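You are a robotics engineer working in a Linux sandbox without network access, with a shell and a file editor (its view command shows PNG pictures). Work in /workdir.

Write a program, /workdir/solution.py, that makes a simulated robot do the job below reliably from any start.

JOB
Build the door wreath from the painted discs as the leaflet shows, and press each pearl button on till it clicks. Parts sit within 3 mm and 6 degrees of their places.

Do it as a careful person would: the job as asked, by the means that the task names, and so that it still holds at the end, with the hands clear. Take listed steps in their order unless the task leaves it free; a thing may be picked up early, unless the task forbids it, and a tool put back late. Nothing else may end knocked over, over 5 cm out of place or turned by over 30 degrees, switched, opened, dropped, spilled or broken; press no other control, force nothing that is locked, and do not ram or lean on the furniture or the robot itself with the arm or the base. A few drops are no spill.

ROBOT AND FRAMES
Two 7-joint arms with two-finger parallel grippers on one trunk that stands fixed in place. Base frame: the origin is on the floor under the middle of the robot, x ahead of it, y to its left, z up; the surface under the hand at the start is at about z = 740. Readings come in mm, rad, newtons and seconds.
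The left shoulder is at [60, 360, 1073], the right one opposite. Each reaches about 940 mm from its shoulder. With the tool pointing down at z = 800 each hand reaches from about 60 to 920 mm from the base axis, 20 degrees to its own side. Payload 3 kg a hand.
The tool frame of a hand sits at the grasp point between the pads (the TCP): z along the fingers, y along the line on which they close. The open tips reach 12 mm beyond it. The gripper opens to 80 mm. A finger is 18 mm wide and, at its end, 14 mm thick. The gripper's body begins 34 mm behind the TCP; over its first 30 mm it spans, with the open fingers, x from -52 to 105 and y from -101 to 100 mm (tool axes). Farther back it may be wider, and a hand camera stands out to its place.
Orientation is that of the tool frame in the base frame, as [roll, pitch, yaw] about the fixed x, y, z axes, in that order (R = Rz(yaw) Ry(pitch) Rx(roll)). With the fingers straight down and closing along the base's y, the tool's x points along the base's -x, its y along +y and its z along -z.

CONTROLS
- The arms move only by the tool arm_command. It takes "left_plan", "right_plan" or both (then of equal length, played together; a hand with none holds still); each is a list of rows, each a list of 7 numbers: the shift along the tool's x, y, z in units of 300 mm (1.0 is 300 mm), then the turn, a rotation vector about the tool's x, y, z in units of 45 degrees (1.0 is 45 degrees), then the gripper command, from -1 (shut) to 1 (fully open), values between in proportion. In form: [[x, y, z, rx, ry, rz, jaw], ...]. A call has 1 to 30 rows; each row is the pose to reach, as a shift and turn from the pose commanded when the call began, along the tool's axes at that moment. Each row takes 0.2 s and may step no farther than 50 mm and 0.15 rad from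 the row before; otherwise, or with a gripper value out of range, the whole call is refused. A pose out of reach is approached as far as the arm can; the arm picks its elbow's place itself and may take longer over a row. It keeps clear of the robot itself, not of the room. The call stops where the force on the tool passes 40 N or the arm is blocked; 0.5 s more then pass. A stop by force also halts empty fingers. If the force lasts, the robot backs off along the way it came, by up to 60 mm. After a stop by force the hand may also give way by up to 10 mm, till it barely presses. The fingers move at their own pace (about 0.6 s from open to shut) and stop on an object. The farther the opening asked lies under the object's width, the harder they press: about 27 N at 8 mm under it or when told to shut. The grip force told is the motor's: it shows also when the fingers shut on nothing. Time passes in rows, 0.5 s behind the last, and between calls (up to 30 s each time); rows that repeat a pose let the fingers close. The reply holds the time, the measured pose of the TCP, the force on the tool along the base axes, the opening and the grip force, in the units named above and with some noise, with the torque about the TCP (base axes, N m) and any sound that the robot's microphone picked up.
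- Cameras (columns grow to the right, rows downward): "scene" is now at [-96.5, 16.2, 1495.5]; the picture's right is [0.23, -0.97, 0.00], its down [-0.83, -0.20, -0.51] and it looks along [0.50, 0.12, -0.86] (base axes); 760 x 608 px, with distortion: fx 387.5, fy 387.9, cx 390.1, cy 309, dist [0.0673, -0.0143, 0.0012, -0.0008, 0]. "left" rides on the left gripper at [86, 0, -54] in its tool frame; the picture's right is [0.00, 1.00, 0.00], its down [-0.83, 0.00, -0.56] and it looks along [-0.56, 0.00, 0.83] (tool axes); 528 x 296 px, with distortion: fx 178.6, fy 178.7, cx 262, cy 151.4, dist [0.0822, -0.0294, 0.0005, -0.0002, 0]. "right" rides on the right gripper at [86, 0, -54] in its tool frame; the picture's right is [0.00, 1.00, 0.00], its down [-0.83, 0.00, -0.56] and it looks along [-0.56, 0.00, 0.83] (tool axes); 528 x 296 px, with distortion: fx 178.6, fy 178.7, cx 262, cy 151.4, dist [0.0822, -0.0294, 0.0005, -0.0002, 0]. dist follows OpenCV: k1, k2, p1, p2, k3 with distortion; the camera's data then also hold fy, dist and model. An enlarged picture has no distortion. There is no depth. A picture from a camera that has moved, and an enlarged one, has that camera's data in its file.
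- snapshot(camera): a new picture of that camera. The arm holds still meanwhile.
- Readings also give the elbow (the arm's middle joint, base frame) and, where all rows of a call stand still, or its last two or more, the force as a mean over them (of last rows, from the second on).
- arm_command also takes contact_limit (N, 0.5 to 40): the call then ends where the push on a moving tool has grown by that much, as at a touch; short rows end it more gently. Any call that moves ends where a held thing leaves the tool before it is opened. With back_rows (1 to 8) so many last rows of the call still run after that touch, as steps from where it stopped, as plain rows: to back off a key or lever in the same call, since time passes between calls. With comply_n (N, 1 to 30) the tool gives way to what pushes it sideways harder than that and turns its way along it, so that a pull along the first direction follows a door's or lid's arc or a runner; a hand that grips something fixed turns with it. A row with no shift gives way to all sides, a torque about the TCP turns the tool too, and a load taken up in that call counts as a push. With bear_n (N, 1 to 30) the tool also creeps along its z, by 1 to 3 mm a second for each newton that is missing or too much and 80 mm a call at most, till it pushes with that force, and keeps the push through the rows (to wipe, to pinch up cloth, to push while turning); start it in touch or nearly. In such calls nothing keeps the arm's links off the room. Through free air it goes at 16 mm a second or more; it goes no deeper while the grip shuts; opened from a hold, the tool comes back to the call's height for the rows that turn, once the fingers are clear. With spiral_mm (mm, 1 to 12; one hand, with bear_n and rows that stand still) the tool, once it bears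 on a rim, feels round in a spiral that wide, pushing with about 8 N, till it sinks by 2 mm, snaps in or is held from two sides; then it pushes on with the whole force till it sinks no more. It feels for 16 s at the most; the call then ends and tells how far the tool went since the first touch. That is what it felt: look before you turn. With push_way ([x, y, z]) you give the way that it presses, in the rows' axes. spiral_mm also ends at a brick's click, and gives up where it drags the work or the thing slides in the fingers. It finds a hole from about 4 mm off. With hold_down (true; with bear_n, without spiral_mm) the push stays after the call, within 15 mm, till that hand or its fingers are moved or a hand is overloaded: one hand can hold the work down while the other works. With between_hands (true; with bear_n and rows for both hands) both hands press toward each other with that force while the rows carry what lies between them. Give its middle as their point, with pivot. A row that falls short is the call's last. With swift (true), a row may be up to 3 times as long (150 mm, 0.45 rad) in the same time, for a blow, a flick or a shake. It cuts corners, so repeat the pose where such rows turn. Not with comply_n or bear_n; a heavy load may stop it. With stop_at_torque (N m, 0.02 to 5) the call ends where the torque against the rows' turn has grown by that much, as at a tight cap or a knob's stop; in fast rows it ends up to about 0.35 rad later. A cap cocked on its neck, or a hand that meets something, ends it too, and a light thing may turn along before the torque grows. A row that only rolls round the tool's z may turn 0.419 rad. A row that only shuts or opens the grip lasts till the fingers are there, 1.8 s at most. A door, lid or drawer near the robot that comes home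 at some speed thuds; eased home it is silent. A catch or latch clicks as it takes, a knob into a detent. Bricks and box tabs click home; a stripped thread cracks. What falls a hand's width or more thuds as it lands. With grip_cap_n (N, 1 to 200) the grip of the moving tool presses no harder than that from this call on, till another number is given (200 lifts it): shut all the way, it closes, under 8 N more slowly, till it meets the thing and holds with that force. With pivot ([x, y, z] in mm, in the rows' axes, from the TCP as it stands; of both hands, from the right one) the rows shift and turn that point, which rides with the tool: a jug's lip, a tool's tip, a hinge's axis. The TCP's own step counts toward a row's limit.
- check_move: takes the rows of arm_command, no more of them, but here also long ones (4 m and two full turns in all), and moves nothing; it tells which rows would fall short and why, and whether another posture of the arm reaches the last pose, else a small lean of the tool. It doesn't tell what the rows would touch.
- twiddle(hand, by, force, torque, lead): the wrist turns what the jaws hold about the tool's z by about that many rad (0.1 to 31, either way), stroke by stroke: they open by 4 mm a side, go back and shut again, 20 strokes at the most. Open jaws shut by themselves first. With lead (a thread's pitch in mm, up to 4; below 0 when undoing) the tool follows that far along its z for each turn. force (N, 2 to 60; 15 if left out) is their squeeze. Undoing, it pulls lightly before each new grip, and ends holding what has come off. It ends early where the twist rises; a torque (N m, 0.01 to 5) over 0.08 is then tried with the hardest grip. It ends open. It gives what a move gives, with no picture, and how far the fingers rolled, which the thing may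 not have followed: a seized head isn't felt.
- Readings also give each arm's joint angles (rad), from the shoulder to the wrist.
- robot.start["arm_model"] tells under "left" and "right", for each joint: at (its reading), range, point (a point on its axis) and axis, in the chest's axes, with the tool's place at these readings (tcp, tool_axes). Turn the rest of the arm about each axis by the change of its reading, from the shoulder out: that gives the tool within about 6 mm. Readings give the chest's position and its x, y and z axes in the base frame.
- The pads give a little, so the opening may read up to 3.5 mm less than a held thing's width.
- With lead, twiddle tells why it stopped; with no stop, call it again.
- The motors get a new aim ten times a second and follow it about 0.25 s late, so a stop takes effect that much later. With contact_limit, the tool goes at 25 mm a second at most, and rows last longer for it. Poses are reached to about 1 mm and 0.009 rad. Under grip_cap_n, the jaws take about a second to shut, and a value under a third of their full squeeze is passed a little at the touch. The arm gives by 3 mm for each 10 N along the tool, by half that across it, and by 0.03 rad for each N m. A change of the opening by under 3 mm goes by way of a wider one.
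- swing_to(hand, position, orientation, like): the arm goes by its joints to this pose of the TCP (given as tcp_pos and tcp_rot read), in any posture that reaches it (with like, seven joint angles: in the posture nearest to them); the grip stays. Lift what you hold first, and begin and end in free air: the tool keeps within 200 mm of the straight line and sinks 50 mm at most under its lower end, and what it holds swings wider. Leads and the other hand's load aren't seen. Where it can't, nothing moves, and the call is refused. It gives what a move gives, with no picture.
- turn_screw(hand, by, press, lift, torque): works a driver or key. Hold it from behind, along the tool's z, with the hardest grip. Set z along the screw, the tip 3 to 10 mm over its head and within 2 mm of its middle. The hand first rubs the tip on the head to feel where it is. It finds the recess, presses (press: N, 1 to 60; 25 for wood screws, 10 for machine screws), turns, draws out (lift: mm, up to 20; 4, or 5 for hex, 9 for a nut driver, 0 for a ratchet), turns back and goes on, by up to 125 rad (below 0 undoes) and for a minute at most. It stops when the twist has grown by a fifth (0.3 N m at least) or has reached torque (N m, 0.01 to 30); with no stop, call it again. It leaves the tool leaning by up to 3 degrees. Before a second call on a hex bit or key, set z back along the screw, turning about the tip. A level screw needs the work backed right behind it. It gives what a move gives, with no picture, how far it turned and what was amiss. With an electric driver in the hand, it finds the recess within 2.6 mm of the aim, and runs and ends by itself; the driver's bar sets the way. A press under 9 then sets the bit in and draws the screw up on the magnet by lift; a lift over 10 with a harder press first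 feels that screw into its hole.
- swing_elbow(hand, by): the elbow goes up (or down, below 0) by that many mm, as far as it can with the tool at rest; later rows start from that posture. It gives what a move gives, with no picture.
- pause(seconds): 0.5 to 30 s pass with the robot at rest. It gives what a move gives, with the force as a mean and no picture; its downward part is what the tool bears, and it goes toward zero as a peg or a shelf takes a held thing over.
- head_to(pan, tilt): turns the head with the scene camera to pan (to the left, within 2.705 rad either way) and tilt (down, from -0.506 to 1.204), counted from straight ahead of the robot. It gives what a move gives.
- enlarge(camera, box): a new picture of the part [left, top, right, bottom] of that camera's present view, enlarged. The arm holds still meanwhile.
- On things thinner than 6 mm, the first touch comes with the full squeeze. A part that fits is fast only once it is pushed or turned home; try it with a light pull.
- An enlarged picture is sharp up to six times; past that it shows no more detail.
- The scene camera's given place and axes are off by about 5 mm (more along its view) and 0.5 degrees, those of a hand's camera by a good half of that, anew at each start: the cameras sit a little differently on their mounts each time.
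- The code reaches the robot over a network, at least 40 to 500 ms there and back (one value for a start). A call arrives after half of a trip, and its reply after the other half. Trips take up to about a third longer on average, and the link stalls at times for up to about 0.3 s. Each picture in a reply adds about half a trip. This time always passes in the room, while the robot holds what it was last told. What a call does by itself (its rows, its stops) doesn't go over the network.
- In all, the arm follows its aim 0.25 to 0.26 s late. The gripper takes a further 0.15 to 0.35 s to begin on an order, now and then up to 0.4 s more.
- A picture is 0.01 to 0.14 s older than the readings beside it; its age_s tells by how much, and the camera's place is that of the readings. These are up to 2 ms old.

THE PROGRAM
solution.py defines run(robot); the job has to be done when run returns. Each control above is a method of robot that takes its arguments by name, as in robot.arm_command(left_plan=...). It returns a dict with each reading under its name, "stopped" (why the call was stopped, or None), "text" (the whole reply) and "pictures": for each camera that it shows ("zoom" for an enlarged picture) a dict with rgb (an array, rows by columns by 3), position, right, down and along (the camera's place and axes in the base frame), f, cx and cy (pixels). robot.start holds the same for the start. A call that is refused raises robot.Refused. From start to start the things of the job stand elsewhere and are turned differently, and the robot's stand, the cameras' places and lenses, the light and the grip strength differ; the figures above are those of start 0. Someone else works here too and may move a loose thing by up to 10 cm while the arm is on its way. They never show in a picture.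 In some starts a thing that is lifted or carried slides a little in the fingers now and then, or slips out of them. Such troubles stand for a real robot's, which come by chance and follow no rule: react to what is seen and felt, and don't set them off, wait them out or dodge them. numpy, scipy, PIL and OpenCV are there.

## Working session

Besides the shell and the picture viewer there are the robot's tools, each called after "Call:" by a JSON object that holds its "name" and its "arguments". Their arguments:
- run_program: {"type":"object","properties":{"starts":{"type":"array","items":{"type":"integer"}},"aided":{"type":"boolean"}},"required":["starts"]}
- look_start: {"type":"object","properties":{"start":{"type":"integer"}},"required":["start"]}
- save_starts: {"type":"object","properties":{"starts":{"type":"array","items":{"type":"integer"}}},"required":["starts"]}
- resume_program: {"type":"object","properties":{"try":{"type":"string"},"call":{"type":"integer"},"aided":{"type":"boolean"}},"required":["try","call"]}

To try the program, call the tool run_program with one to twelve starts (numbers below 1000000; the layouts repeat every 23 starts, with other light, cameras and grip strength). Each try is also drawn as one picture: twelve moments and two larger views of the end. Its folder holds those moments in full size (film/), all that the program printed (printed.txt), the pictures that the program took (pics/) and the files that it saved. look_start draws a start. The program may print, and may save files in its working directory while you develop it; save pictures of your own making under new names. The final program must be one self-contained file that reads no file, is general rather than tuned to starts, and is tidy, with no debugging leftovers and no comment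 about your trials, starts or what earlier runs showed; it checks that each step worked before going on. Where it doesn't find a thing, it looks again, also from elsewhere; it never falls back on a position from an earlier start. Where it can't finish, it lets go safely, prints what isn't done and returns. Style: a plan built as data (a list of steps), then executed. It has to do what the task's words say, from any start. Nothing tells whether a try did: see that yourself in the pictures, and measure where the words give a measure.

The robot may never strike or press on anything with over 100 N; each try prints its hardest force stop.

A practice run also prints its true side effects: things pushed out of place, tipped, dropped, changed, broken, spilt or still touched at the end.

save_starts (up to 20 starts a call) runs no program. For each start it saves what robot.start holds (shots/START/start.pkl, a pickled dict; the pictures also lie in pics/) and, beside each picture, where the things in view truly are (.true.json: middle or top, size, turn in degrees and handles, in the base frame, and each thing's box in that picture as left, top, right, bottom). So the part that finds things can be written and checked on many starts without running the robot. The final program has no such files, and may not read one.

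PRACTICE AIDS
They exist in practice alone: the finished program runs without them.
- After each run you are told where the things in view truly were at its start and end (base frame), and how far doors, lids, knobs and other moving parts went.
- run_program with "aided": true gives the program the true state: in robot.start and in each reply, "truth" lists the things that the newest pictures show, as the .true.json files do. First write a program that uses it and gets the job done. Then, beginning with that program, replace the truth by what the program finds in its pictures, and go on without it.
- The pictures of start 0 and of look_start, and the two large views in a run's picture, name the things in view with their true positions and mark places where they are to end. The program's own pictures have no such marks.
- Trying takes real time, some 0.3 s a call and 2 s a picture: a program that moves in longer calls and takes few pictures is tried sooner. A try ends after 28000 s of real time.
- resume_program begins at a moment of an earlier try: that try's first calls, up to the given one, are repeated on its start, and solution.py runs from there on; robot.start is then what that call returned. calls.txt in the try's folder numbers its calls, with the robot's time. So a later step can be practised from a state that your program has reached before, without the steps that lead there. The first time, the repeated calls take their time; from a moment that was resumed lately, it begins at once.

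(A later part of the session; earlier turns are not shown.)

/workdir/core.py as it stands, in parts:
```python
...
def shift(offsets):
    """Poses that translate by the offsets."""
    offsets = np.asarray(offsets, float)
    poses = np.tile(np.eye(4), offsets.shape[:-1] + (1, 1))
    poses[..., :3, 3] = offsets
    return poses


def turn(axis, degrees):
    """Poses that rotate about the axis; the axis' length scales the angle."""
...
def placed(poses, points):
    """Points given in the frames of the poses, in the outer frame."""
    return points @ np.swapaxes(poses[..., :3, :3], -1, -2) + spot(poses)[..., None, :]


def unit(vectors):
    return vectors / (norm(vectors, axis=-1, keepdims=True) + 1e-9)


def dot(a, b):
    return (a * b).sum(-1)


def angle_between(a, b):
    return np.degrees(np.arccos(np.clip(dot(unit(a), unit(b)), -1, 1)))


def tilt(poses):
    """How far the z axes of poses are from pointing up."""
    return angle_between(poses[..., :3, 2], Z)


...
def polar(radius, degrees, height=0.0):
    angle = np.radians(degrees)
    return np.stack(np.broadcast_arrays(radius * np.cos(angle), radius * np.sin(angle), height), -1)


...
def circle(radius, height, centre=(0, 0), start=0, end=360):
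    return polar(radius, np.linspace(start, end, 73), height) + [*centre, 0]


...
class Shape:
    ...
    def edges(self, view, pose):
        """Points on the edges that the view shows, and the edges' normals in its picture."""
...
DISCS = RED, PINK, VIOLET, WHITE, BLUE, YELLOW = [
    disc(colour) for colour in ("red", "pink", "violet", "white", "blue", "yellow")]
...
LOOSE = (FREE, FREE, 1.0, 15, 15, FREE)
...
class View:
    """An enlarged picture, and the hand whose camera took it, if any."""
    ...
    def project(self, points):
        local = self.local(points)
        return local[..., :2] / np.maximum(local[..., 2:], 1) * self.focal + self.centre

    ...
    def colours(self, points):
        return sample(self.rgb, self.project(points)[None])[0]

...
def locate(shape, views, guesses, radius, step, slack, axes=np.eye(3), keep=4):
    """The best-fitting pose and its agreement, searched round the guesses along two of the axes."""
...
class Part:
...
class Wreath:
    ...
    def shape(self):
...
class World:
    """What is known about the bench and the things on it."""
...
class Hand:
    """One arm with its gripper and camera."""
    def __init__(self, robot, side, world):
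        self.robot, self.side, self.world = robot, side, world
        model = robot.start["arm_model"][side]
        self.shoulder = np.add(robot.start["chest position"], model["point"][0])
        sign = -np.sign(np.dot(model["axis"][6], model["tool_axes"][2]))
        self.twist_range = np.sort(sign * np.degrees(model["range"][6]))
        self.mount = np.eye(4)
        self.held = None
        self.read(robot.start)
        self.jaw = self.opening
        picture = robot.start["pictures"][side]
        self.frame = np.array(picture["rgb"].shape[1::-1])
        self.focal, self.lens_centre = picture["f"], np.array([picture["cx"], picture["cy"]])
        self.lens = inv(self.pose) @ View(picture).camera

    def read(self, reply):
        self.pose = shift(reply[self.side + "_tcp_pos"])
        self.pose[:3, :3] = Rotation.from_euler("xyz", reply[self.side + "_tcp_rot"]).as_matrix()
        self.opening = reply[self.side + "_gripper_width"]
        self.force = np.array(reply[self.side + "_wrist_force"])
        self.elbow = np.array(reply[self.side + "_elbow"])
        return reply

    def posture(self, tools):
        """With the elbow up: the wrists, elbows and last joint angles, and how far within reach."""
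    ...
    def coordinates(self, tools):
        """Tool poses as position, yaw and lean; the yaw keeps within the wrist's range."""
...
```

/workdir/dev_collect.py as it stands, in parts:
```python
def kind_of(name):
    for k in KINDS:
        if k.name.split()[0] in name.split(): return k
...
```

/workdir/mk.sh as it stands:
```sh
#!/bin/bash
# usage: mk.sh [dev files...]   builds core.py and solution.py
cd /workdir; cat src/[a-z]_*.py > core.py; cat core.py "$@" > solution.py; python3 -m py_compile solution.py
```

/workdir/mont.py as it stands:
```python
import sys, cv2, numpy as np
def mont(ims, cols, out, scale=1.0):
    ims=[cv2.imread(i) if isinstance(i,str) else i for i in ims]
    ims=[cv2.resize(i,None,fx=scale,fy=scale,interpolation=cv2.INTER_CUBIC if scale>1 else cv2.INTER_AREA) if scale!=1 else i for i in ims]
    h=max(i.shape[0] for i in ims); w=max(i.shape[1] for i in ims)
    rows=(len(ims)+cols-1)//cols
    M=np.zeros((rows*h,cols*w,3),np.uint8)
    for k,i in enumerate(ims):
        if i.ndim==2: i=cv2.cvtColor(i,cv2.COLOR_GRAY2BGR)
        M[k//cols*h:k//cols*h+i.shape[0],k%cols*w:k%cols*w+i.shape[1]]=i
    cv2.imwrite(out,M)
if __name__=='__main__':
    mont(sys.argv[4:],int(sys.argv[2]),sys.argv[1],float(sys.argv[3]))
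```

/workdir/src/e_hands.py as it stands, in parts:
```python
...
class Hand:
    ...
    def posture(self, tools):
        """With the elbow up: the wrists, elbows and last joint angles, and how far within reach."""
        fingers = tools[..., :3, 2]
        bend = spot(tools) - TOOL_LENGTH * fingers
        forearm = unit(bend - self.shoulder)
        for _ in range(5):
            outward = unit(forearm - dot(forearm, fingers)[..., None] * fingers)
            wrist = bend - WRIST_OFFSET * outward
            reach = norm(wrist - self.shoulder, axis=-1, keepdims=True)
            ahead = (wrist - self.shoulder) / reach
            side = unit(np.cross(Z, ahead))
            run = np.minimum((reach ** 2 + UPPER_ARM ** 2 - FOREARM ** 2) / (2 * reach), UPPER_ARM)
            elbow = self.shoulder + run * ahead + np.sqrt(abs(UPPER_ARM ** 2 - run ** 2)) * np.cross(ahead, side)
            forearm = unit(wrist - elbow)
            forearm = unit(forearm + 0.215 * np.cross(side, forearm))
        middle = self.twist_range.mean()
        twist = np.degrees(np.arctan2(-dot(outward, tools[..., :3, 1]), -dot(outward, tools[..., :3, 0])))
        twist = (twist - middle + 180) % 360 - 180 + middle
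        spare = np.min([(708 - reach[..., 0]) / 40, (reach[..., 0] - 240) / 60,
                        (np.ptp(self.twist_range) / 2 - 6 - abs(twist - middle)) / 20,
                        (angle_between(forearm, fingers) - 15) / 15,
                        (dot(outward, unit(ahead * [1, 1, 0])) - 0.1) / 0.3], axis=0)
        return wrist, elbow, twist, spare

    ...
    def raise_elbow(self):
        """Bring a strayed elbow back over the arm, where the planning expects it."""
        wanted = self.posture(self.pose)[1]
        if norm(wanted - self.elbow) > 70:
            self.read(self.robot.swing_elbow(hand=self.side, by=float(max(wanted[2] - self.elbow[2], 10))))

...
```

```bash
cd /workdir && cat > rec.py <<'EOF'
import pickle, sys, numpy as np, cv2
from core import *
from mont import mont
np.set_printoptions(precision=2,suppress=True,linewidth=220)
class Stub: pass
def load(run):
    D=pickle.load(open(f'{run}/rec.pkl','rb')); r=Stub(); r.start=D['start']; D['robot']=r
    D['world']=World(shift((448,194,740)))
    D['hands']={s:Hand(r,s,D['world']) for s in('left','right')}
    for o in D.get('out',[]):
        if o['tag']=='mount': D['hands'][o['side']].mount=o['mount']
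    return D
def pic(D,call):
    p=dict(D['log'][call][2]['pictures']['zoom']); p['rgb']=cv2.imdecode(p['rgb'],1); return p
def view(D,o):
    v=View(pic(D,o['call']),D['hands'][o['side']] if o['side'] else None); v.tool,v.opening=o['tool'],o['opening']; return v
def bgr(v): return np.ascontiguousarray(v.rgb[:,:,::-1]).astype(np.uint8)
def draw(v,shape,pose,im=None,col=(255,0,0),text=None):
    im=bgr(v) if im is None else im
    for u in v.project(shape.edges(v,pose)[0]): cv2.circle(im,(int(u[0]*16),int(u[1]*16)),12,col,-1,cv2.LINE_AA,4)
    if text: cv2.putText(im,text,(4,16),0,.55,(0,0,255),2)
    return im
EOF
python3 - <<'EOF'
import sys; sys.path.insert(0,'/workdir')
from rec import *
D=load('/workdir/runs/008_start0')
for i,(name,k,r,tag) in enumerate(D['log']):
    if name in('arm_command','swing_elbow'):
        s='left' if 'left_plan' in k or k.get('hand')=='left' else 'right'
        h=D['hands'][s]; h.read(r); w,e,t,sp=h.posture(h.pose)
        print(i,name[:5],s[0],r['clock'],h.coordinates(h.pose).round(0),'q',np.array(r[s+'_joint angles']),'elbow',h.elbow.round(0),'model',e.round(0),'%.0f %.1f'%(t,sp), r['text'].split('\n')[-1][:100] if name[0]=='s' else '')
EOF
```

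```text
1 arm_c r 2.1 [ 389. -491. 1093.    0.    0.   -0.] q [-0.13 -0.64 -0.22  2.61 -0.14  1.17 -0.26] elbow [ -68. -362. 1370.] model [ -50. -316. 1377.] 22 1.8 
2 arm_c l 4.5 [ 389.  490. 1092.   -0.   -0.   -0.] q [-0.13 -0.65 -0.22  2.61 -0.14  1.16 -0.26] elbow [ -67.  362. 1374.] model [ -51.  316. 1377.] -22 1.8 
7 arm_c r 8.3 [ 476. -114.  878.  -75.   29.    8.] q [0.21 0.17 0.23 2.44 0.88 0.64 0.99] elbow [ 186. -312. 1371.] model [ 181. -304. 1371.] -55 1.5 
9 arm_c r 10.9 [453. -62. 809. -30.  -5.  -9.] q [ 0.88  0.35 -0.21  2.44 -0.3   0.31  1.49] elbow [ 194. -229. 1343.] model [ 209. -250. 1342.] -94 0.3 
11 arm_c r 15.8 [464. -78. 813. 113.  16.   9.] q [-0.41  0.56  0.87  2.41 -0.27  0.39 -1.35] elbow [ 282. -388. 1313.] model [ 215. -259. 1342.] 117 0.9 
12 arm_c r 16.6 [466. -81. 814. 120.  18.  10.] q [-0.48  0.61  0.91  2.4  -0.29  0.42 -1.48] elbow [ 285. -406. 1301.] model [ 218. -261. 1341.] 126 1.1 
13 swing r 18.4 [466. -82. 813. 120.  18.  10.] q [ 0.15  0.38  0.38  2.39  0.52  0.46 -2.05] elbow [ 239. -302. 1335.] model [ 218. -261. 1341.] 126 1.1 head pan, tilt: [0.236, 1.033]
15 arm_c r 20.1 [364. -70. 869. 105.  19.   5.] q [ 0.21  0.02  0.56  2.69  0.86  0.38 -1.87] elbow [ 125. -301. 1386.] model [ 124. -298. 1387.] 107 0.5 
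17 arm_c r 22.0 [507.  11. 871. 135.  14.  15.] q [ 0.22  0.46  0.42  2.05  0.23  0.76 -1.93] elbow [ 251. -284. 1323.] model [ 227. -241. 1327.] 120 2.1 
19 arm_c r 23.5 [466. -66. 808. 150.  11.  17.] q [ 0.12  0.45  0.42  2.27  0.22  0.64 -2.29] elbow [ 260. -300. 1324.] model [ 232. -252. 1328.] 142 1.7 
21 arm_c r 26.4 [ 375. -198.  994.  120.   -9.   -5.] q [ 0.17 -0.53  0.39  2.79  0.02  0.85 -1.59] elbow [ -39. -346. 1386.] model [  -5. -399. 1391.] 80 0.9 
31 arm_c r 30.9 [ 612. -205.  996.  150.   -5.   -9.] q [ 0.04  0.11  0.26  2.17 -0.23  0.76 -2.15] elbow [ 178. -336. 1380.] model [ 171. -326. 1378.] 125 1.9 
38 arm_c r 37.5 [ 401. -476. 1088.    7.   -0.   -0.] q [-0.45 -0.61  0.11  2.61  0.07  1.14 -0.51] elbow [ -40. -303. 1380.] model [ -47. -324. 1380.] 26 1.8 
39 arm_c r 38.4 [ 390. -490. 1092.   -0.   -0.   -0.] q [-0.49 -0.63  0.1   2.61  0.07  1.16 -0.43] elbow [ -44. -298. 1378.] model [ -50. -317. 1377.] 21 1.8 
40 arm_c l 40.2 [485. 444. 887.  30. -10.  18.] q [-0.08  0.15 -0.15  2.37  0.15  0.97  0.19] elbow [ 184.  382. 1373.] model [ 184.  389. 1374.] 12 2.7 
42 arm_c l 45.5 [445. 432. 806.  15.   5. -20.] q [ 1.35  0.75 -1.16  2.68  2.    0.5  -1.29] elbow [ 185.  142. 1278.] model [ 214.  410. 1356.] 29 0.3 
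43 swing l 47.2 [445. 433. 806.  15.   5. -20.] q [ 0.69  0.35 -0.62  2.57  2.2   0.08 -1.79] elbow [ 223.  288. 1348.] model [ 214.  409. 1357.] 27 0.3 head pan, tilt: [0.236, 1.033]
45 arm_c l 53.2 [ 469.  439.  900. -108.   -2.    7.] q [ 1.48  0.29 -1.63  2.57  0.44  0.77 -2.4 ] elbow [ 152.  282. 1377.] model [ 132.  374. 1391.] -119 1.7 
46 arm_c l 55.9 [ 479.  441.  811. -165.   -6.   20.] q [ 0.73  0.52 -0.89  2.35  0.56  0.92 -3.48] elbow [ 255.  271. 1321.] model [ 234.  395. 1347.] -178 1.3 
47 swing l 57.4 [ 479.  442.  811. -165.   -5.   20.] q [ 0.27  0.35 -0.45  2.38  0.25  0.82 -3.26] elbow [ 240.  345. 1345.] model [ 233.  395. 1348.] -178 1.3 head pan, tilt: [0.236, 1.033]
49 arm_c l 58.9 [ 444.  347.  871. -180.    0.   20.] q [ 0.42  0.07 -0.38  2.54  0.04  0.88 -3.14] elbow [ 162.  348. 1385.] model [ 163.  357. 1383.] -179 1.2 
51 arm_c l 60.8 [ 408.  543.  912. -149.  -10.   18.] q [ 0.13  0.   -0.62  2.48  0.02  1.02 -3.11] elbow [ 131.  398. 1387.] model [ 133.  399. 1389.] -178 1.2 
53 arm_c l 62.7 [ 460.  436.  807. -179.    0.   10.] q [ 0.26  0.25 -0.4   2.57  0.14  0.52 -3.4 ] elbow [ 215.  352. 1360.] model [ 210.  388. 1362.] -186 0.8 
55 arm_c l 65.4 [ 373.  188.  996. -119.    9.   -5.] q [ 0.54 -0.49  0.03  2.77 -0.21  0.87 -1.38] elbow [  -7.  398. 1390.] model [  -3.  400. 1391.] -78 1.0 
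58 arm_c l 68.5 [380. 598. 994. -90.  10.   0.] q [-0.04 -0.44 -0.57  2.69 -0.53  0.81 -1.77] elbow [ -16.  401. 1388.] model [  25.  336. 1397.] -115 1.3 
59 swing l 69.7 [380. 598. 994. -90.  10.   0.] q [-0.26 -0.41 -0.35  2.71 -0.41  0.77 -1.86] elbow [   0.  374. 1394.] model [  25.  336. 1397.] -115 1.3 head pan, tilt: [0.236, 1.033]
68 arm_c l 73.2 [ 615.  589.  995. -120.    9.   -5.] q [-0.07  0.19 -0.3   2.08 -0.08  0.75 -2.4 ] elbow [ 193.  394. 1369.] model [ 188.  410. 1369.] -135 1.9 
77 arm_c l 77.6 [ 564.  193.  994. -180.    0.  -10.] q [ 0.27 -0.02  0.06  2.36 -0.1   0.63 -2.73] elbow [ 132.  335. 1390.] model [ 131.  336. 1391.] -157 1.4 
84 arm_c l 80.9 [ 591.  333.  806. -134.    7.   -7.] q [ 0.21  0.42 -0.16  2.34 -0.25  0.28 -2.03] elbow [ 262.  329. 1329.] model [ 263.  353. 1328.] -109 0.1 
86 arm_c l 85.8 [614. 345. 833. -15.   0.   0.] q [ 0.4   0.44 -0.35  2.19  0.28  0.56 -0.42] elbow [ 260.  308. 1328.] model [ 262.  354. 1329.] -13 1.1 
87 arm_c l 86.8 [614. 344. 808. -14.  -0.  -0.] q [ 0.37  0.49 -0.32  2.19  0.32  0.5  -0.45] elbow [ 275.  305. 1314.] model [ 276.  354. 1318.] -13 0.8 
89 arm_c l 88.2 [573. 437. 822. -14.   0.   0.] q [ 0.27  0.4  -0.39  2.32  0.32  0.47 -0.63] elbow [ 254.  337. 1338.] model [ 248.  388. 1339.] -23 0.7 
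91 arm_c l 91.7 [568. 448. 820.  76.   0.  -0.] q [ 0.56  0.48 -0.67  2.31  0.6   0.53  0.73] elbow [ 260.  296. 1322.] model [ 246.  392. 1339.] 66 0.7 
92 swing l 93.1 [568. 448. 819.  76.   0.  -0.] q [ 0.15  0.38 -0.3   2.33  0.25  0.45  0.98] elbow [ 254.  358. 1337.] model [ 247.  392. 1339.] 66 0.7 head pan, tilt: [0.236, 1.033]
94 arm_c l 95.6 [334. 445. 812.  31. -10.  17.] q [-0.05  0.04 -0.27  2.84  0.15  0.61  0.07] elbow [ 152.  386. 1383.] model [ 150.  390. 1385.] 5 0.6 
96 arm_c l 100.5 [ 320.  442.  816. -113.  -14.   15.] q [-0.1  -0.01 -0.24  2.9   0.24  0.59 -2.54] elbow [ 133.  387. 1392.] model [ 134.  387. 1390.] -146 0.3 
97 arm_c l 101.7 [ 319.  440.  816. -134.  -14.   14.] q [-0.1  -0.02 -0.25  2.91  0.26  0.58 -2.93] elbow [ 131.  389. 1392.] model [ 132.  386. 1391.] -168 0.3 
99 arm_c l 104.6 [437. 696. 838. -74.  29.   8.] q [ 0.04  0.38 -0.71  2.43 -0.81  0.34 -1.15] elbow [ 237.  407. 1341.] model [ 194.  467. 1351.] -55 1.0 
100 swing l 105.8 [437. 696. 838. -74.  29.   8.] q [-0.22  0.33 -0.45  2.4  -0.98  0.42 -1.04] elbow [ 220.  434. 1349.] model [ 194.  467. 1351.] -55 1.0 head pan, tilt: [0.236, 1.033]
102 arm_c l 110.7 [449. 640. 837.  55.  14.   2.] q [-0.07  0.27 -0.52  2.52 -0.32  0.28  0.69] elbow [ 211.  409. 1359.] model [ 185.  452. 1360.] 53 0.4 
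103 arm_c l 112.9 [428. 726. 809.  91.  10.   0.] q [-0.33  0.42 -0.39  2.39  0.09  0.25  0.81] elbow [ 238.  455. 1329.] model [ 196.  501. 1334.] 69 0.1 
105 arm_c l 114.6 [573. 717. 810.  91.   0.  -0.] q [-0.38  0.63 -0.23  1.92  0.23  0.62  0.83] elbow [ 283.  468. 1281.] model [ 264.  502. 1285.] 56 1.3 
107 arm_c l 116.0 [573. 706. 810. 106.  10.   3.] q [-0.18  0.63 -0.39  1.98  0.12  0.53  1.25] elbow [ 300.  437. 1285.] model [ 265.  493. 1290.] 88 1.1 
109 arm_c l 120.0 [ 389.  489. 1093.    0.    0.    0.] q [-0.03 -0.66 -0.3   2.6  -0.2   1.18 -0.19] elbow [ -74.  381. 1372.] model [ -51.  317. 1377.] -21 1.8 
110 arm_c r 122.5 [ 364. -337.  810.    0.    0.   20.] q [-0.36  0.09  0.41  2.78 -0.02  0.62  0.07] elbow [ 166. -366. 1382.] model [ 168. -353. 1381.] -1 0.9 
112 arm_c r 127.1 [ 347. -346.  816.  135.   14.   14.] q [-0.47  0.    0.46  2.88  0.45  0.56 -2.79] elbow [ 141. -359. 1389.] model [ 143. -361. 1389.] 160 0.4 
114 arm_c r 129.1 [ 458. -194.  826.  165.    3.   10.] q [-0.26  0.26  0.59  2.52 -0.08  0.55 -2.47] elbow [ 216. -354. 1359.] model [ 198. -305. 1364.] 154 1.1 
116 arm_c r 132.2 [ 458. -185.  826.   90.    0.   -0.] q [ 0.09  0.2   0.29  2.62 -0.18  0.33 -1.03] elbow [ 198. -324. 1366.] model [ 189. -304. 1368.] 66 0.2 
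118 arm_c r 134.8 [572. -54. 820. 120.  -0.   0.] q [ 0.18  0.56  0.35  2.02 -0.34  0.61 -1.33] elbow [ 284. -288. 1300.] model [ 258. -242. 1304.] 89 1.2 
120 arm_c r 138.3 [569. -64. 819. 210.   0.   0.] q [-0.13  0.65  0.65  2.03 -0.61  0.67 -2.75] elbow [ 305. -342. 1287.] model [ 257. -246. 1308.] 181 1.1 
121 swing r 139.6 [570. -64. 819. 210.   0.   1.] q [ 0.21  0.54  0.3   2.06 -0.27  0.58 -2.97] elbow [ 282. -288. 1303.] model [ 257. -246. 1307.] 181 1.1 head pan, tilt: [0.236, 1.033]
123 arm_c r 141.8 [353.  26. 810. 180.  -0.  10.] q [ 0.48  0.38  0.39  2.37 -0.04  0.53 -2.25] elbow [ 215. -245. 1335.] model [ 175. -213. 1341.] 141 1.1 
125 arm_c r 145.7 [346.  32. 812. 105.  -0.   0.] q [ 0.86  0.33  0.07  2.44 -0.05  0.38 -0.85] elbow [ 171. -220. 1347.] model [ 166. -215. 1346.] 51 0.4 
127 arm_c r 147.3 [304. -39. 817.  90. -10.   0.] q [ 0.98  0.18 -0.05  2.62 -0.2   0.49 -0.46] elbow [ 142. -246. 1368.] model [ 143. -248. 1368.] 25 0.9 
129 arm_c r 150.8 [307. -58. 820. 180.  -0.  10.] q [ 0.63  0.15  0.23  2.67  0.21  0.45 -2.49] elbow [ 152. -270. 1373.] model [ 142. -262. 1374.] 146 0.7 
131 arm_c r 155.6 [ 328. -110. 1092.   86.    0.    5.] q [ 0.27 -0.59  0.4   2.53  0.28  1.25 -1.  ] elbow [ -53. -359. 1376.] model [ -10. -422. 1386.] 46 2.2 
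132 arm_c r 160.2 [ 385. -448. 1095.    0.    0.   -0.] q [-0.38 -0.7   0.1   2.65  0.07  1.19 -0.33] elbow [ -68. -300. 1370.] model [ -74. -323. 1369.] 16 1.6 
133 arm_c r 161.1 [ 390. -490. 1093.    0.    0.   -0.] q [-0.41 -0.62  0.04  2.61  0.02  1.16 -0.4 ] elbow [ -48. -309. 1378.] model [ -50. -316. 1377.] 22 1.8 
```

```bash
cd /workdir && python3 - <<'EOF'
import sys; sys.path.insert(0,'/workdir')
from rec import *
D=load('/workdir/runs/008_start0')
ims=[bgr(view(D,o)) for o in D['out'] if o['tag']=='wide']
ims+=[cv2.resize(bgr(view(D,o)),(370,296),interpolation=cv2.INTER_AREA) for o in D['out'] if o['tag'].startswith('scene')]
mont(ims,3,'v/a.png',1.2)
for o in D['out']:
    if o['tag']=='wide': print([(t['name'],t['centre']) for t in D['log'][o['call']][2]['truth']])
EOF
```

```text
[('wreath ring', [448.0, 190.0, 772.0]), ('short spacer', [606.0, 346.0, 746.0]), ('violet flower disc', [353.0, 570.0, 756.0]), ('tall spacer', [336.0, -337.0, 754.0]), ('yellow flower disc', [353.0, -190.0, 756.0]), ('short spacer', [309.0, 431.0, 755.0]), ('pink flower disc', [456.0, 440.0, 756.0]), ('tall spacer', [456.0, -193.0, 763.0]), ('blue flower disc', [456.0, -60.0, 756.0]), ('red flower disc', [559.0, 570.0, 756.0]), ('tall spacer', [349.0, 25.0, 750.0]), ('white flower disc', [559.0, -190.0, 756.0]), ('wooden bow', [566.0, 440.0, 758.0]), ('wooden butterfly', [577.0, -60.0, 758.0]), ('pearl button', [573.0, 709.0, 748.0]), ('pearl button', [304.0, -58.0, 757.0])]
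[('wreath ring', [448.0, 190.0, 772.0]), ('short spacer', [606.0, 346.0, 746.0]), ('violet flower disc', [353.0, 570.0, 756.0]), ('tall spacer', [336.0, -337.0, 754.0]), ('yellow flower disc', [353.0, -190.0, 756.0]), ('short spacer', [309.0, 431.0, 755.0]), ('pink flower disc', [456.0, 440.0, 756.0]), ('tall spacer', [456.0, -193.0, 763.0]), ('blue flower disc', [456.0, -60.0, 756.0]), ('red flower disc', [559.0, 570.0, 756.0]), ('tall spacer', [349.0, 25.0, 750.0]), ('white flower disc', [559.0, -190.0, 756.0]), ('wooden bow', [566.0, 440.0, 758.0]), ('wooden butterfly', [577.0, -60.0, 758.0]), ('pearl button', [573.0, 709.0, 748.0]), ('pearl button', [304.0, -58.0, 757.0])]
[('wreath ring', [448.0, 190.0, 772.0]), ('short spacer', [606.0, 346.0, 746.0]), ('violet flower disc', [353.0, 570.0, 756.0]), ('tall spacer', [336.0, -337.0, 754.0]), ('yellow flower disc', [353.0, -190.0, 756.0]), ('short spacer', [309.0, 431.0, 755.0]), ('pink flower disc', [456.0, 440.0, 756.0]), ('tall spacer', [456.0, -193.0, 763.0]), ('blue flower disc', [456.0, -60.0, 756.0]), ('red flower disc', [559.0, 570.0, 756.0]), ('tall spacer', [349.0, 25.0, 750.0]), ('white flower disc', [559.0, -190.0, 756.0]), ('wooden bow', [566.0, 440.0, 758.0]), ('wooden butterfly', [577.0, -60.0, 758.0]), ('pearl button', [573.0, 709.0, 748.0]), ('pearl button', [304.0, -58.0, 757.0])]
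[('wreath ring', [448.0, 190.0, 772.0]), ('short spacer', [606.0, 346.0, 746.0]), ('violet flower disc', [353.0, 570.0, 756.0]), ('tall spacer', [336.0, -337.0, 754.0]), ('yellow flower disc', [353.0, -190.0, 756.0]), ('short spacer', [309.0, 431.0, 755.0]), ('pink flower disc', [456.0, 440.0, 756.0]), ('tall spacer', [456.0, -193.0, 763.0]), ('blue flower disc', [456.0, -60.0, 756.0]), ('short spacer', [428.0, 729.0, 746.0]), ('red flower disc', [559.0, 570.0, 756.0]), ('tall spacer', [349.0, 25.0, 750.0]), ('white flower disc', [559.0, -190.0, 756.0]), ('wooden bow', [566.0, 440.0, 758.0]), ('wooden butterfly', [577.0, -60.0, 758.0]), ('pearl button', [573.0, 709.0, 748.0])]
[('wreath ring', [448.0, 190.0, 772.0]), ('short spacer', [606.0, 346.0, 746.0]), ('violet flower disc', [353.0, 570.0, 756.0]), ('tall spacer', [336.0, -337.0, 754.0]), ('yellow flower disc', [353.0, -190.0, 756.0]), ('short spacer', [309.0, 431.0, 755.0]), ('pink flower disc', [456.0, 440.0, 756.0]), ('tall spacer', [456.0, -193.0, 763.0]), ('blue flower disc', [456.0, -60.0, 756.0]), ('short spacer', [428.0, 729.0, 746.0]), ('red flower disc', [559.0, 570.0, 756.0]), ('tall spacer', [349.0, 25.0, 750.0]), ('white flower disc', [559.0, -190.0, 756.0]), ('wooden bow', [566.0, 440.0, 758.0]), ('wooden butterfly', [577.0, -60.0, 758.0]), ('pearl button', [573.0, 709.0, 748.0])]
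[('wreath ring', [448.0, 190.0, 772.0]), ('short spacer', [606.0, 346.0, 746.0]), ('violet flower disc', [353.0, 570.0, 756.0]), ('tall spacer', [336.0, -337.0, 754.0]), ('yellow flower disc', [353.0, -190.0, 756.0]), ('short spacer', [309.0, 431.0, 755.0]), ('pink flower disc', [456.0, 440.0, 756.0]), ('tall spacer', [456.0, -193.0, 763.0]), ('blue flower disc', [456.0, -60.0, 756.0]), ('red flower disc', [559.0, 570.0, 756.0]), ('tall spacer', [349.0, 25.0, 750.0]), ('white flower disc', [559.0, -190.0, 756.0]), ('wooden bow', [566.0, 440.0, 758.0]), ('wooden butterfly', [577.0, -60.0, 758.0]), ('pearl button', [573.0, 709.0, 748.0]), ('pearl button', [304.0, -58.0, 757.0])]
```

View /workdir/v/a.png

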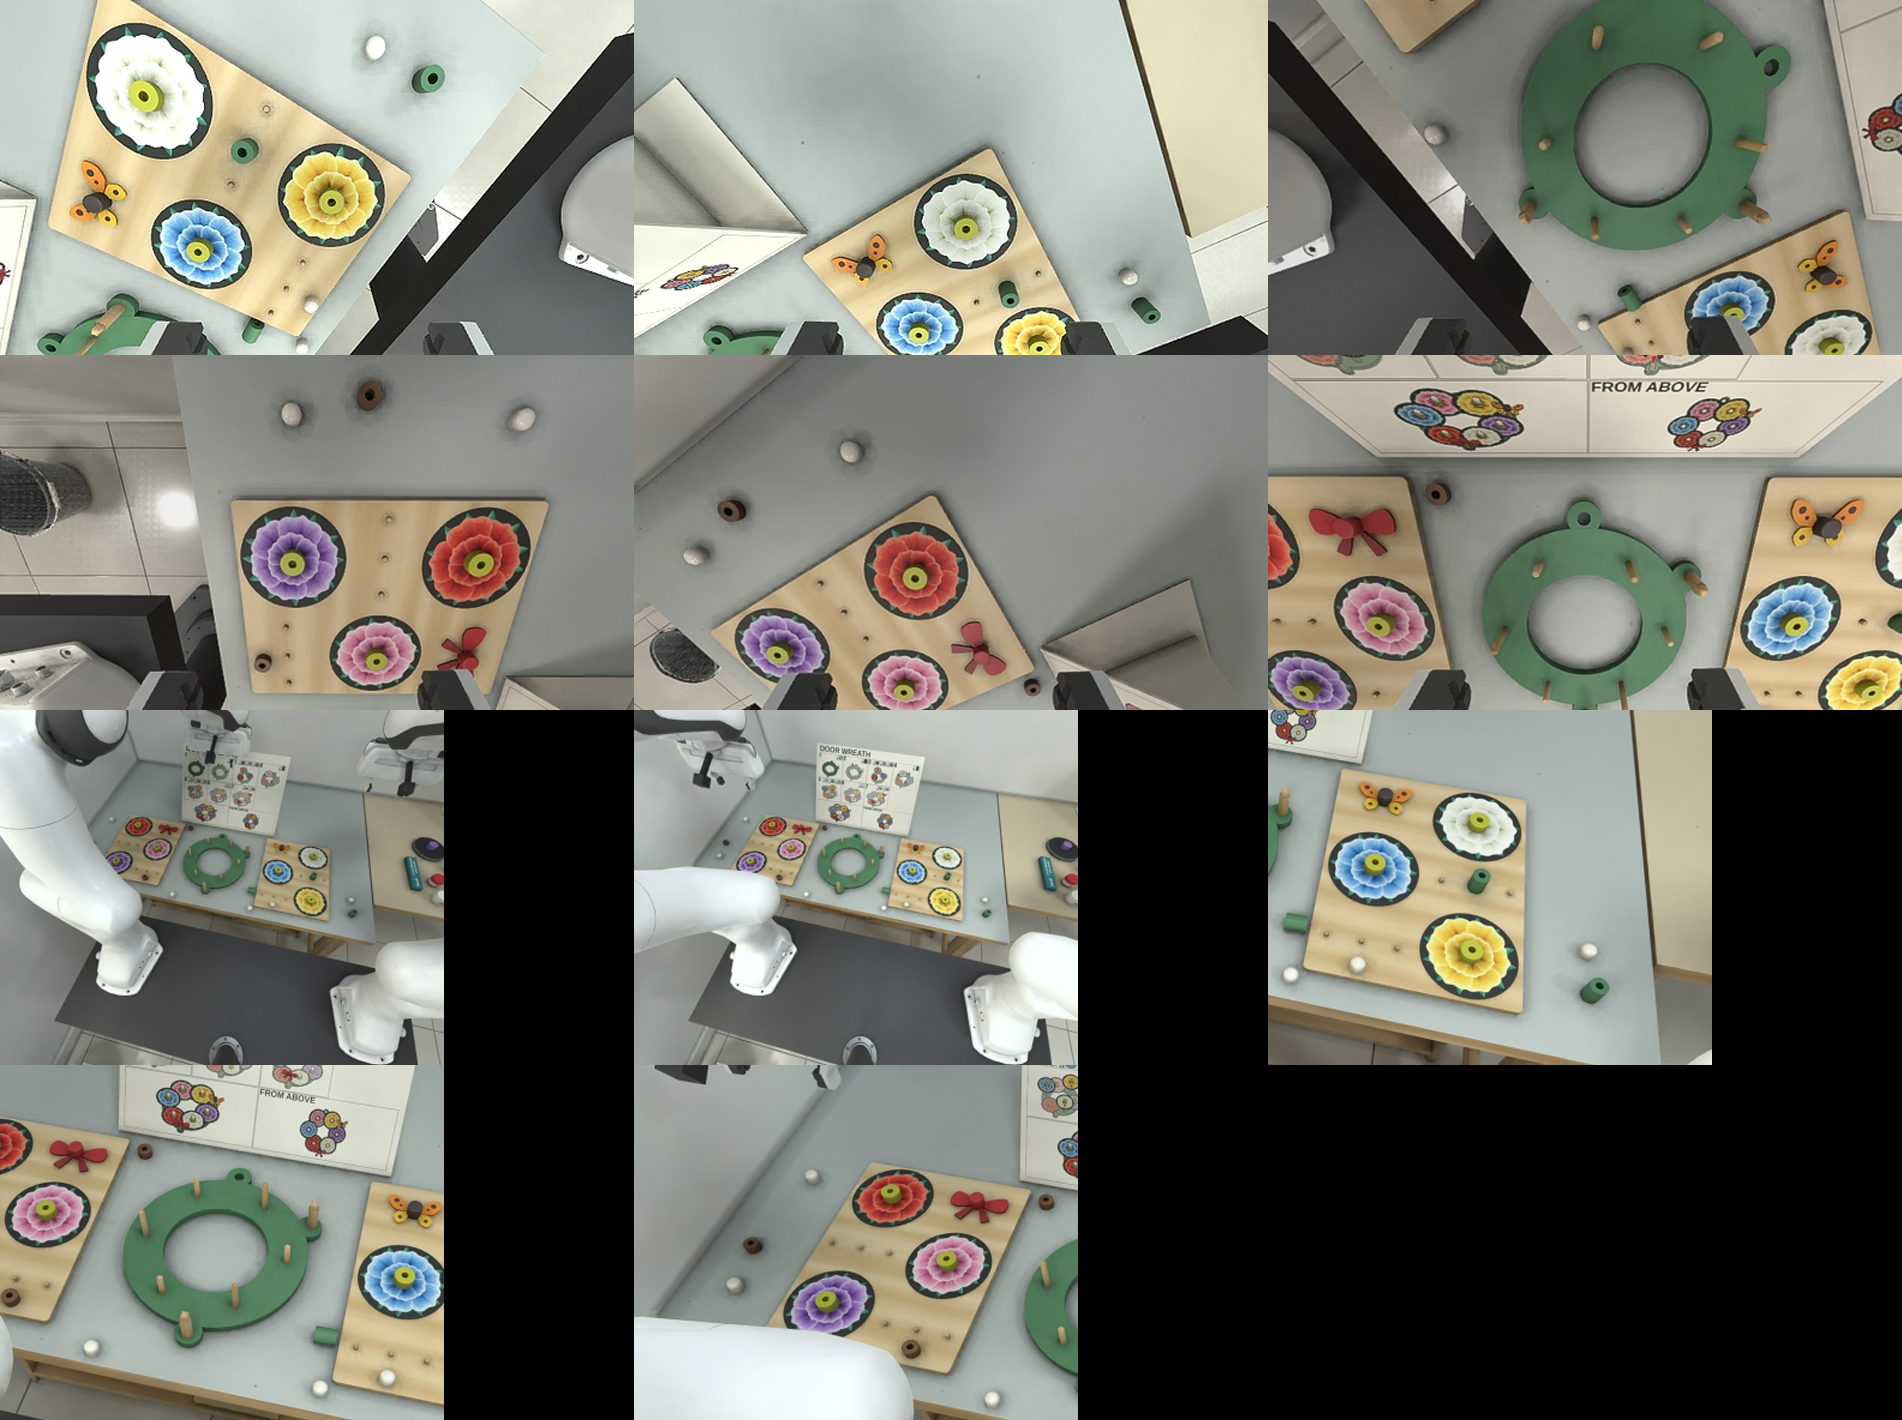

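```bash
cd /workdir && python3 - <<'EOF'
s=open('src/e_hands.py').read()
s=s.replace("""        forearm = unit(bend - self.shoulder)
        for _ in range(5):
            outward = unit(forearm - dot(forearm, fingers)[..., None] * fingers)
""","""        forearm = away = unit((bend - self.shoulder) * [1, 1, 0])
        for _ in range(4):
            outward = forearm + 0.6 * away
            outward = unit(outward - dot(outward, fingers)[..., None] * fingers)
""")
s=s.replace("""                        (angle_between(forearm, fingers) - 15) / 15,
                        (dot(outward, unit(ahead * [1, 1, 0])) - 0.1) / 0.3], axis=0)
""","""                        (dot(forearm, outward) + 0.25) / 0.5, (dot(outward, away) - 0.2) / 0.3], axis=0)
""")
s=s.replace("""        if norm(wanted - self.elbow) > 70:
            self.read(self.robot.swing_elbow(hand=self.side, by=float(max(wanted[2] - self.elbow[2], 10))))""","""        if norm(wanted - self.elbow) > 90:
            self.read(self.robot.swing_elbow(hand=self.side, by=float(wanted[2] - self.elbow[2] + 25)))""")
open('src/e_hands.py','w').write(s)
EOF
cat > src/f_finding.py <<'EOF'
# ---------------------------------------------------------------------------------- finding


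def resting_poses(kind, point, levels):
    """The ways in which a part may rest near the point on surfaces at the levels."""
    if kind.span:
        leans = [(0, 0)] + [(14 if kind.keyed else 7, bearing) for bearing in range(0, 360, 60)]
    else:
        leans = [(0, 0)] + [(lean, bearing) for lean in (20, 40, 65, 90, 115, 140)[:4 if kind.reversible else 6]
                            for bearing in range(0, 180 if lean == 90 and kind.reversible else 360,
                                                 12 if lean == 90 else 30)]
        leans += [] if kind.reversible else [(180, 0)]
    leans, bearings, yaws = np.array([(*lean, yaw) for lean in leans
                                      for yaw in (range(0, 360, 12) if kind.keyed else [0])]).T
    turns = turn(polar(1, bearings + 90), leans) @ turn(Z, yaws) @ shift(-Z * kind.height / 2)
    body = np.vstack([*kind.shape.solids, circle(0.8 * kind.span, 0)])
    drops = placed(turns, body)[..., 2].min(-1)
    return np.concatenate([shift(np.r_[point[:2], level] - drops[:, None] * Z) @ turns for level in levels])


EOF
./mk.sh; cat > t1.py <<'EOF'
from rec import *
import time
exec(open('dev_collect.py').read().split('def run')[0])
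def hue(rgb): rgb=rgb+8; return np.log(rgb[...,[0,2]]/rgb[...,1:2])
D=load(sys.argv[1]); ims=[]
obs=[o for o in D['out'] if o['tag']==sys.argv[2]]
groups=[[o] for o in obs] if sys.argv[2]=='zoom' else [obs[i:i+2] for i in range(0,len(obs),2)]
for g in groups:
    t=g[0]['truth']; k=kind_of(t['name']); vs=[view(D,o) for o in g]; t0=time.time()
    G=resting_poses(k,np.array(t['centre'])+[3,-2,0],[740,749])
    pose,fit=locate(k.shape,vs,G,16 if k.span else 10,2 if k.span else 1,LOOSE); p=Part(k,pose)
    col=np.median(hue(vs[0].colours(placed(pose,circle(30,1) if k in DISCS else circle(7,k.height/2)))),0)
    print(t['name'],t['centre'],t['tilt'],'->',p.middle-t['centre'],'tilt %.1f fit %.2f t %.2f'%(tilt(pose),fit,time.time()-t0),len(G),col)
    ims+=[draw(v,k.shape,pose,text='%.2f'%fit) for v in vs]
mont(ims[:48],6,'v/a.png',0.62)
EOF
python3 t1.py runs/008_start0 zoom; cp v/a.png v/b.png; python3 t1.py runs/008_start0 close
```

```text
tall spacer [336.0, -337.0, 754.0] 0 -> [-1.07  1.42 -0.11] tilt 0.1 fit 0.83 t 0.21 104 [-0.36 -0.26]
yellow flower disc [353.0, -190.0, 756.0] 0 -> [-0.66  0.92 -0.53] tilt 0.1 fit 0.88 t 0.07 14 [ 0.08 -0.46]
tall spacer [456.0, -193.0, 763.0] 0 -> [-0.87  0.98 -0.08] tilt 0.1 fit 0.80 t 0.21 104 [-0.39 -0.28]
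blue flower disc [456.0, -60.0, 756.0] 0 -> [-0.74  0.86 -0.93] tilt 0.1 fit 0.92 t 0.07 14 [-0.38  0.21]
tall spacer [349.0, 25.0, 750.0] 90 -> [-0.79 -0.78  0.78] tilt 90.9 fit 0.65 t 0.22 104 [-0.36 -0.3 ]
white flower disc [559.0, -190.0, 756.0] 0 -> [-0.56  1.09 -1.28] tilt 0.1 fit 0.90 t 0.08 14 [-0.01 -0.04]
wooden butterfly [577.0, -60.0, 758.0] 0 -> [-4.98  0.08 -0.02] tilt 0.1 fit 0.77 t 0.70 420 [ 0.08 -0.07]
pearl button [304.0, -58.0, 757.0] 0 -> [-3.11  5.57 -5.02] tilt 39.4 fit 0.62 t 0.29 184 [ 0.   -0.09]
yellow flower disc [353.0, -190.0, 756.0] 0 -> [0.17 0.55 0.6 ] tilt 0.2 fit 0.85 t 0.07 14 [ 0.06 -0.43]
tall spacer [456.0, -193.0, 763.0] 0 -> [-1.14  0.9  -0.47] tilt 0.1 fit 0.87 t 0.21 104 [-0.32 -0.33]
blue flower disc [456.0, -60.0, 756.0] 0 -> [-0.37  0.53 -0.13] tilt 0.2 fit 0.91 t 0.07 14 [-0.29  0.17]
white flower disc [559.0, -190.0, 756.0] 0 -> [-0.63  0.79 -0.48] tilt 0.2 fit 0.89 t 0.07 14 [-0.03 -0.08]
wooden butterfly [577.0, -60.0, 758.0] 0 -> [-3.98  0.88 -0.78] tilt 0.6 fit 0.79 t 0.76 420 [ 0.05 -0.06]
tall spacer [349.0, 25.0, 750.0] 90 -> [ 0.2  -0.12  0.71] tilt 90.7 fit 0.70 t 0.28 104 [-0.35 -0.3 ]
violet flower disc [353.0, 570.0, 756.0] 0 -> [ 0.19 -0.36 -0.74] tilt 0.1 fit 0.91 t 0.10 14 [0.21 0.34]
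short spacer [309.0, 431.0, 755.0] 0 -> [ 0.29 -0.08 -0.28] tilt 1.0 fit 0.82 t 0.31 104 [ 0.23 -0.22]
pink flower disc [456.0, 440.0, 756.0] 0 -> [ 0.1  -0.24 -0.74] tilt 0.1 fit 0.89 t 0.09 14 [0.24 0.07]
red flower disc [559.0, 570.0, 756.0] 0 -> [ 0.22 -0.38 -0.86] tilt 0.2 fit 0.91 t 0.10 14 [ 0.86 -0.15]
wooden bow [566.0, 440.0, 758.0] 0 -> [ 8.75 -1.31 -0.88] tilt 8.4 fit 0.67 t 0.74 420 [0.99 0.02]
pearl button [573.0, 709.0, 748.0] 0 -> [ 0.53 -0.07 -0.11] tilt 5.1 fit 0.77 t 0.37 184 [ 0.03 -0.08]
short spacer [428.0, 729.0, 746.0] 0 -> [ 0.   -1.09 -0.24] tilt 0.4 fit 0.69 t 0.30 104 [ 0.25 -0.24]
short spacer [606.0, 346.0, 746.0] 0 -> [ 0.15 -0.13 -0.38] tilt 1.0 fit 0.80 t 0.31 104 [ 0.21 -0.18]
violet flower disc [353.0, 570.0, 756.0] 0 -> [ 0.6  -0.01 -0.59] tilt 0.1 fit 0.87 t 0.10 14 [0.21 0.33]
pink flower disc [456.0, 440.0, 756.0] 0 -> [ 0.3   0.03 -0.65] tilt 0.1 fit 0.89 t 0.10 14 [0.24 0.07]
red flower disc [559.0, 570.0, 756.0] 0 -> [ 0.21 -0.11 -0.63] tilt 0.1 fit 0.90 t 0.10 14 [ 0.7  -0.12]
wooden bow [566.0, 440.0, 758.0] 0 -> [ 8.01 -0.5  -0.83] tilt 0.8 fit 0.77 t 0.79 420 [0.81 0.02]
pearl button [573.0, 709.0, 748.0] 0 -> [0.36 0.05 0.01] tilt 4.0 fit 0.83 t 0.37 184 [ 0.03 -0.08]
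short spacer [428.0, 729.0, 746.0] 0 -> [ 0.08 -0.85 -0.33] tilt 1.3 fit 0.76 t 0.27 104 [ 0.23 -0.23]
short spacer [606.0, 346.0, 746.0] 0 -> [ 0.18 -0.7  -0.47] tilt 1.0 fit 0.71 t 0.25 104 [ 0.25 -0.26]
pink flower disc [456.0, 440.0, 756.0] 0 -> [ 0.27 -0.28 -0.97] tilt 0.2 fit 0.87 t 0.08 14 [0.26 0.07]
blue flower disc [456.0, -60.0, 756.0] 0 -> [ 0.28 -0.62 -1.08] tilt 0.3 fit 0.90 t 0.08 14 [-0.22  0.15]
wooden bow [566.0, 440.0, 758.0] 0 -> [ 8.36 -0.83 -0.09] tilt 0.6 fit 0.76 t 0.75 420 [0.91 0.02]
wooden butterfly [577.0, -60.0, 758.0] 0 -> [-2.83 -0.34 -0.79] tilt 0.3 fit 0.74 t 0.71 420 [ 0.12 -0.11]
short spacer [606.0, 346.0, 746.0] 0 -> [ 0.23 -0.47 -0.2 ] tilt 1.0 fit 0.70 t 0.46 104 [ 0.24 -0.22]
wooden bow [566.0, 440.0, 758.0] 0 -> [ 8.27 -0.49 -0.36] tilt 0.7 fit 0.74 t 1.28 420 [0.93 0.02]
short spacer [309.0, 431.0, 755.0] 0 -> [ 0.31 -0.31  0.23] tilt 0.8 fit 0.79 t 0.51 104 [ 0.26 -0.26]
short spacer [428.0, 729.0, 746.0] 0 -> [ 0.07 -0.99 -0.04] tilt 1.3 fit 0.71 t 0.53 104 [ 0.24 -0.22]
pearl button [573.0, 709.0, 748.0] 0 -> [ 0.33  0.37 -0.17] tilt 4.4 fit 0.79 t 0.58 184 [ 0.03 -0.08]
tall spacer [336.0, -337.0, 754.0] 0 -> [-0.48  1.35 -0.29] tilt 0.2 fit 0.80 t 0.47 104 [-0.39 -0.29]
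tall spacer [456.0, -193.0, 763.0] 0 -> [-0.32  0.95  0.  ] tilt 0.2 fit 0.76 t 0.45 104 [-0.32 -0.33]
wooden butterfly [577.0, -60.0, 758.0] 0 -> [-3.63  0.87 -0.47] tilt 0.6 fit 0.79 t 1.32 420 [ 0.04 -0.07]
tall spacer [349.0, 25.0, 750.0] 90 -> [-0.46  0.33  0.33] tilt 90.7 fit 0.71 t 0.39 104 [-0.37 -0.3 ]
pearl button [304.0, -58.0, 757.0] 0 -> [-0.41  1.    0.05] tilt 2.4 fit 0.82 t 0.55 184 [ 0.   -0.09]
```

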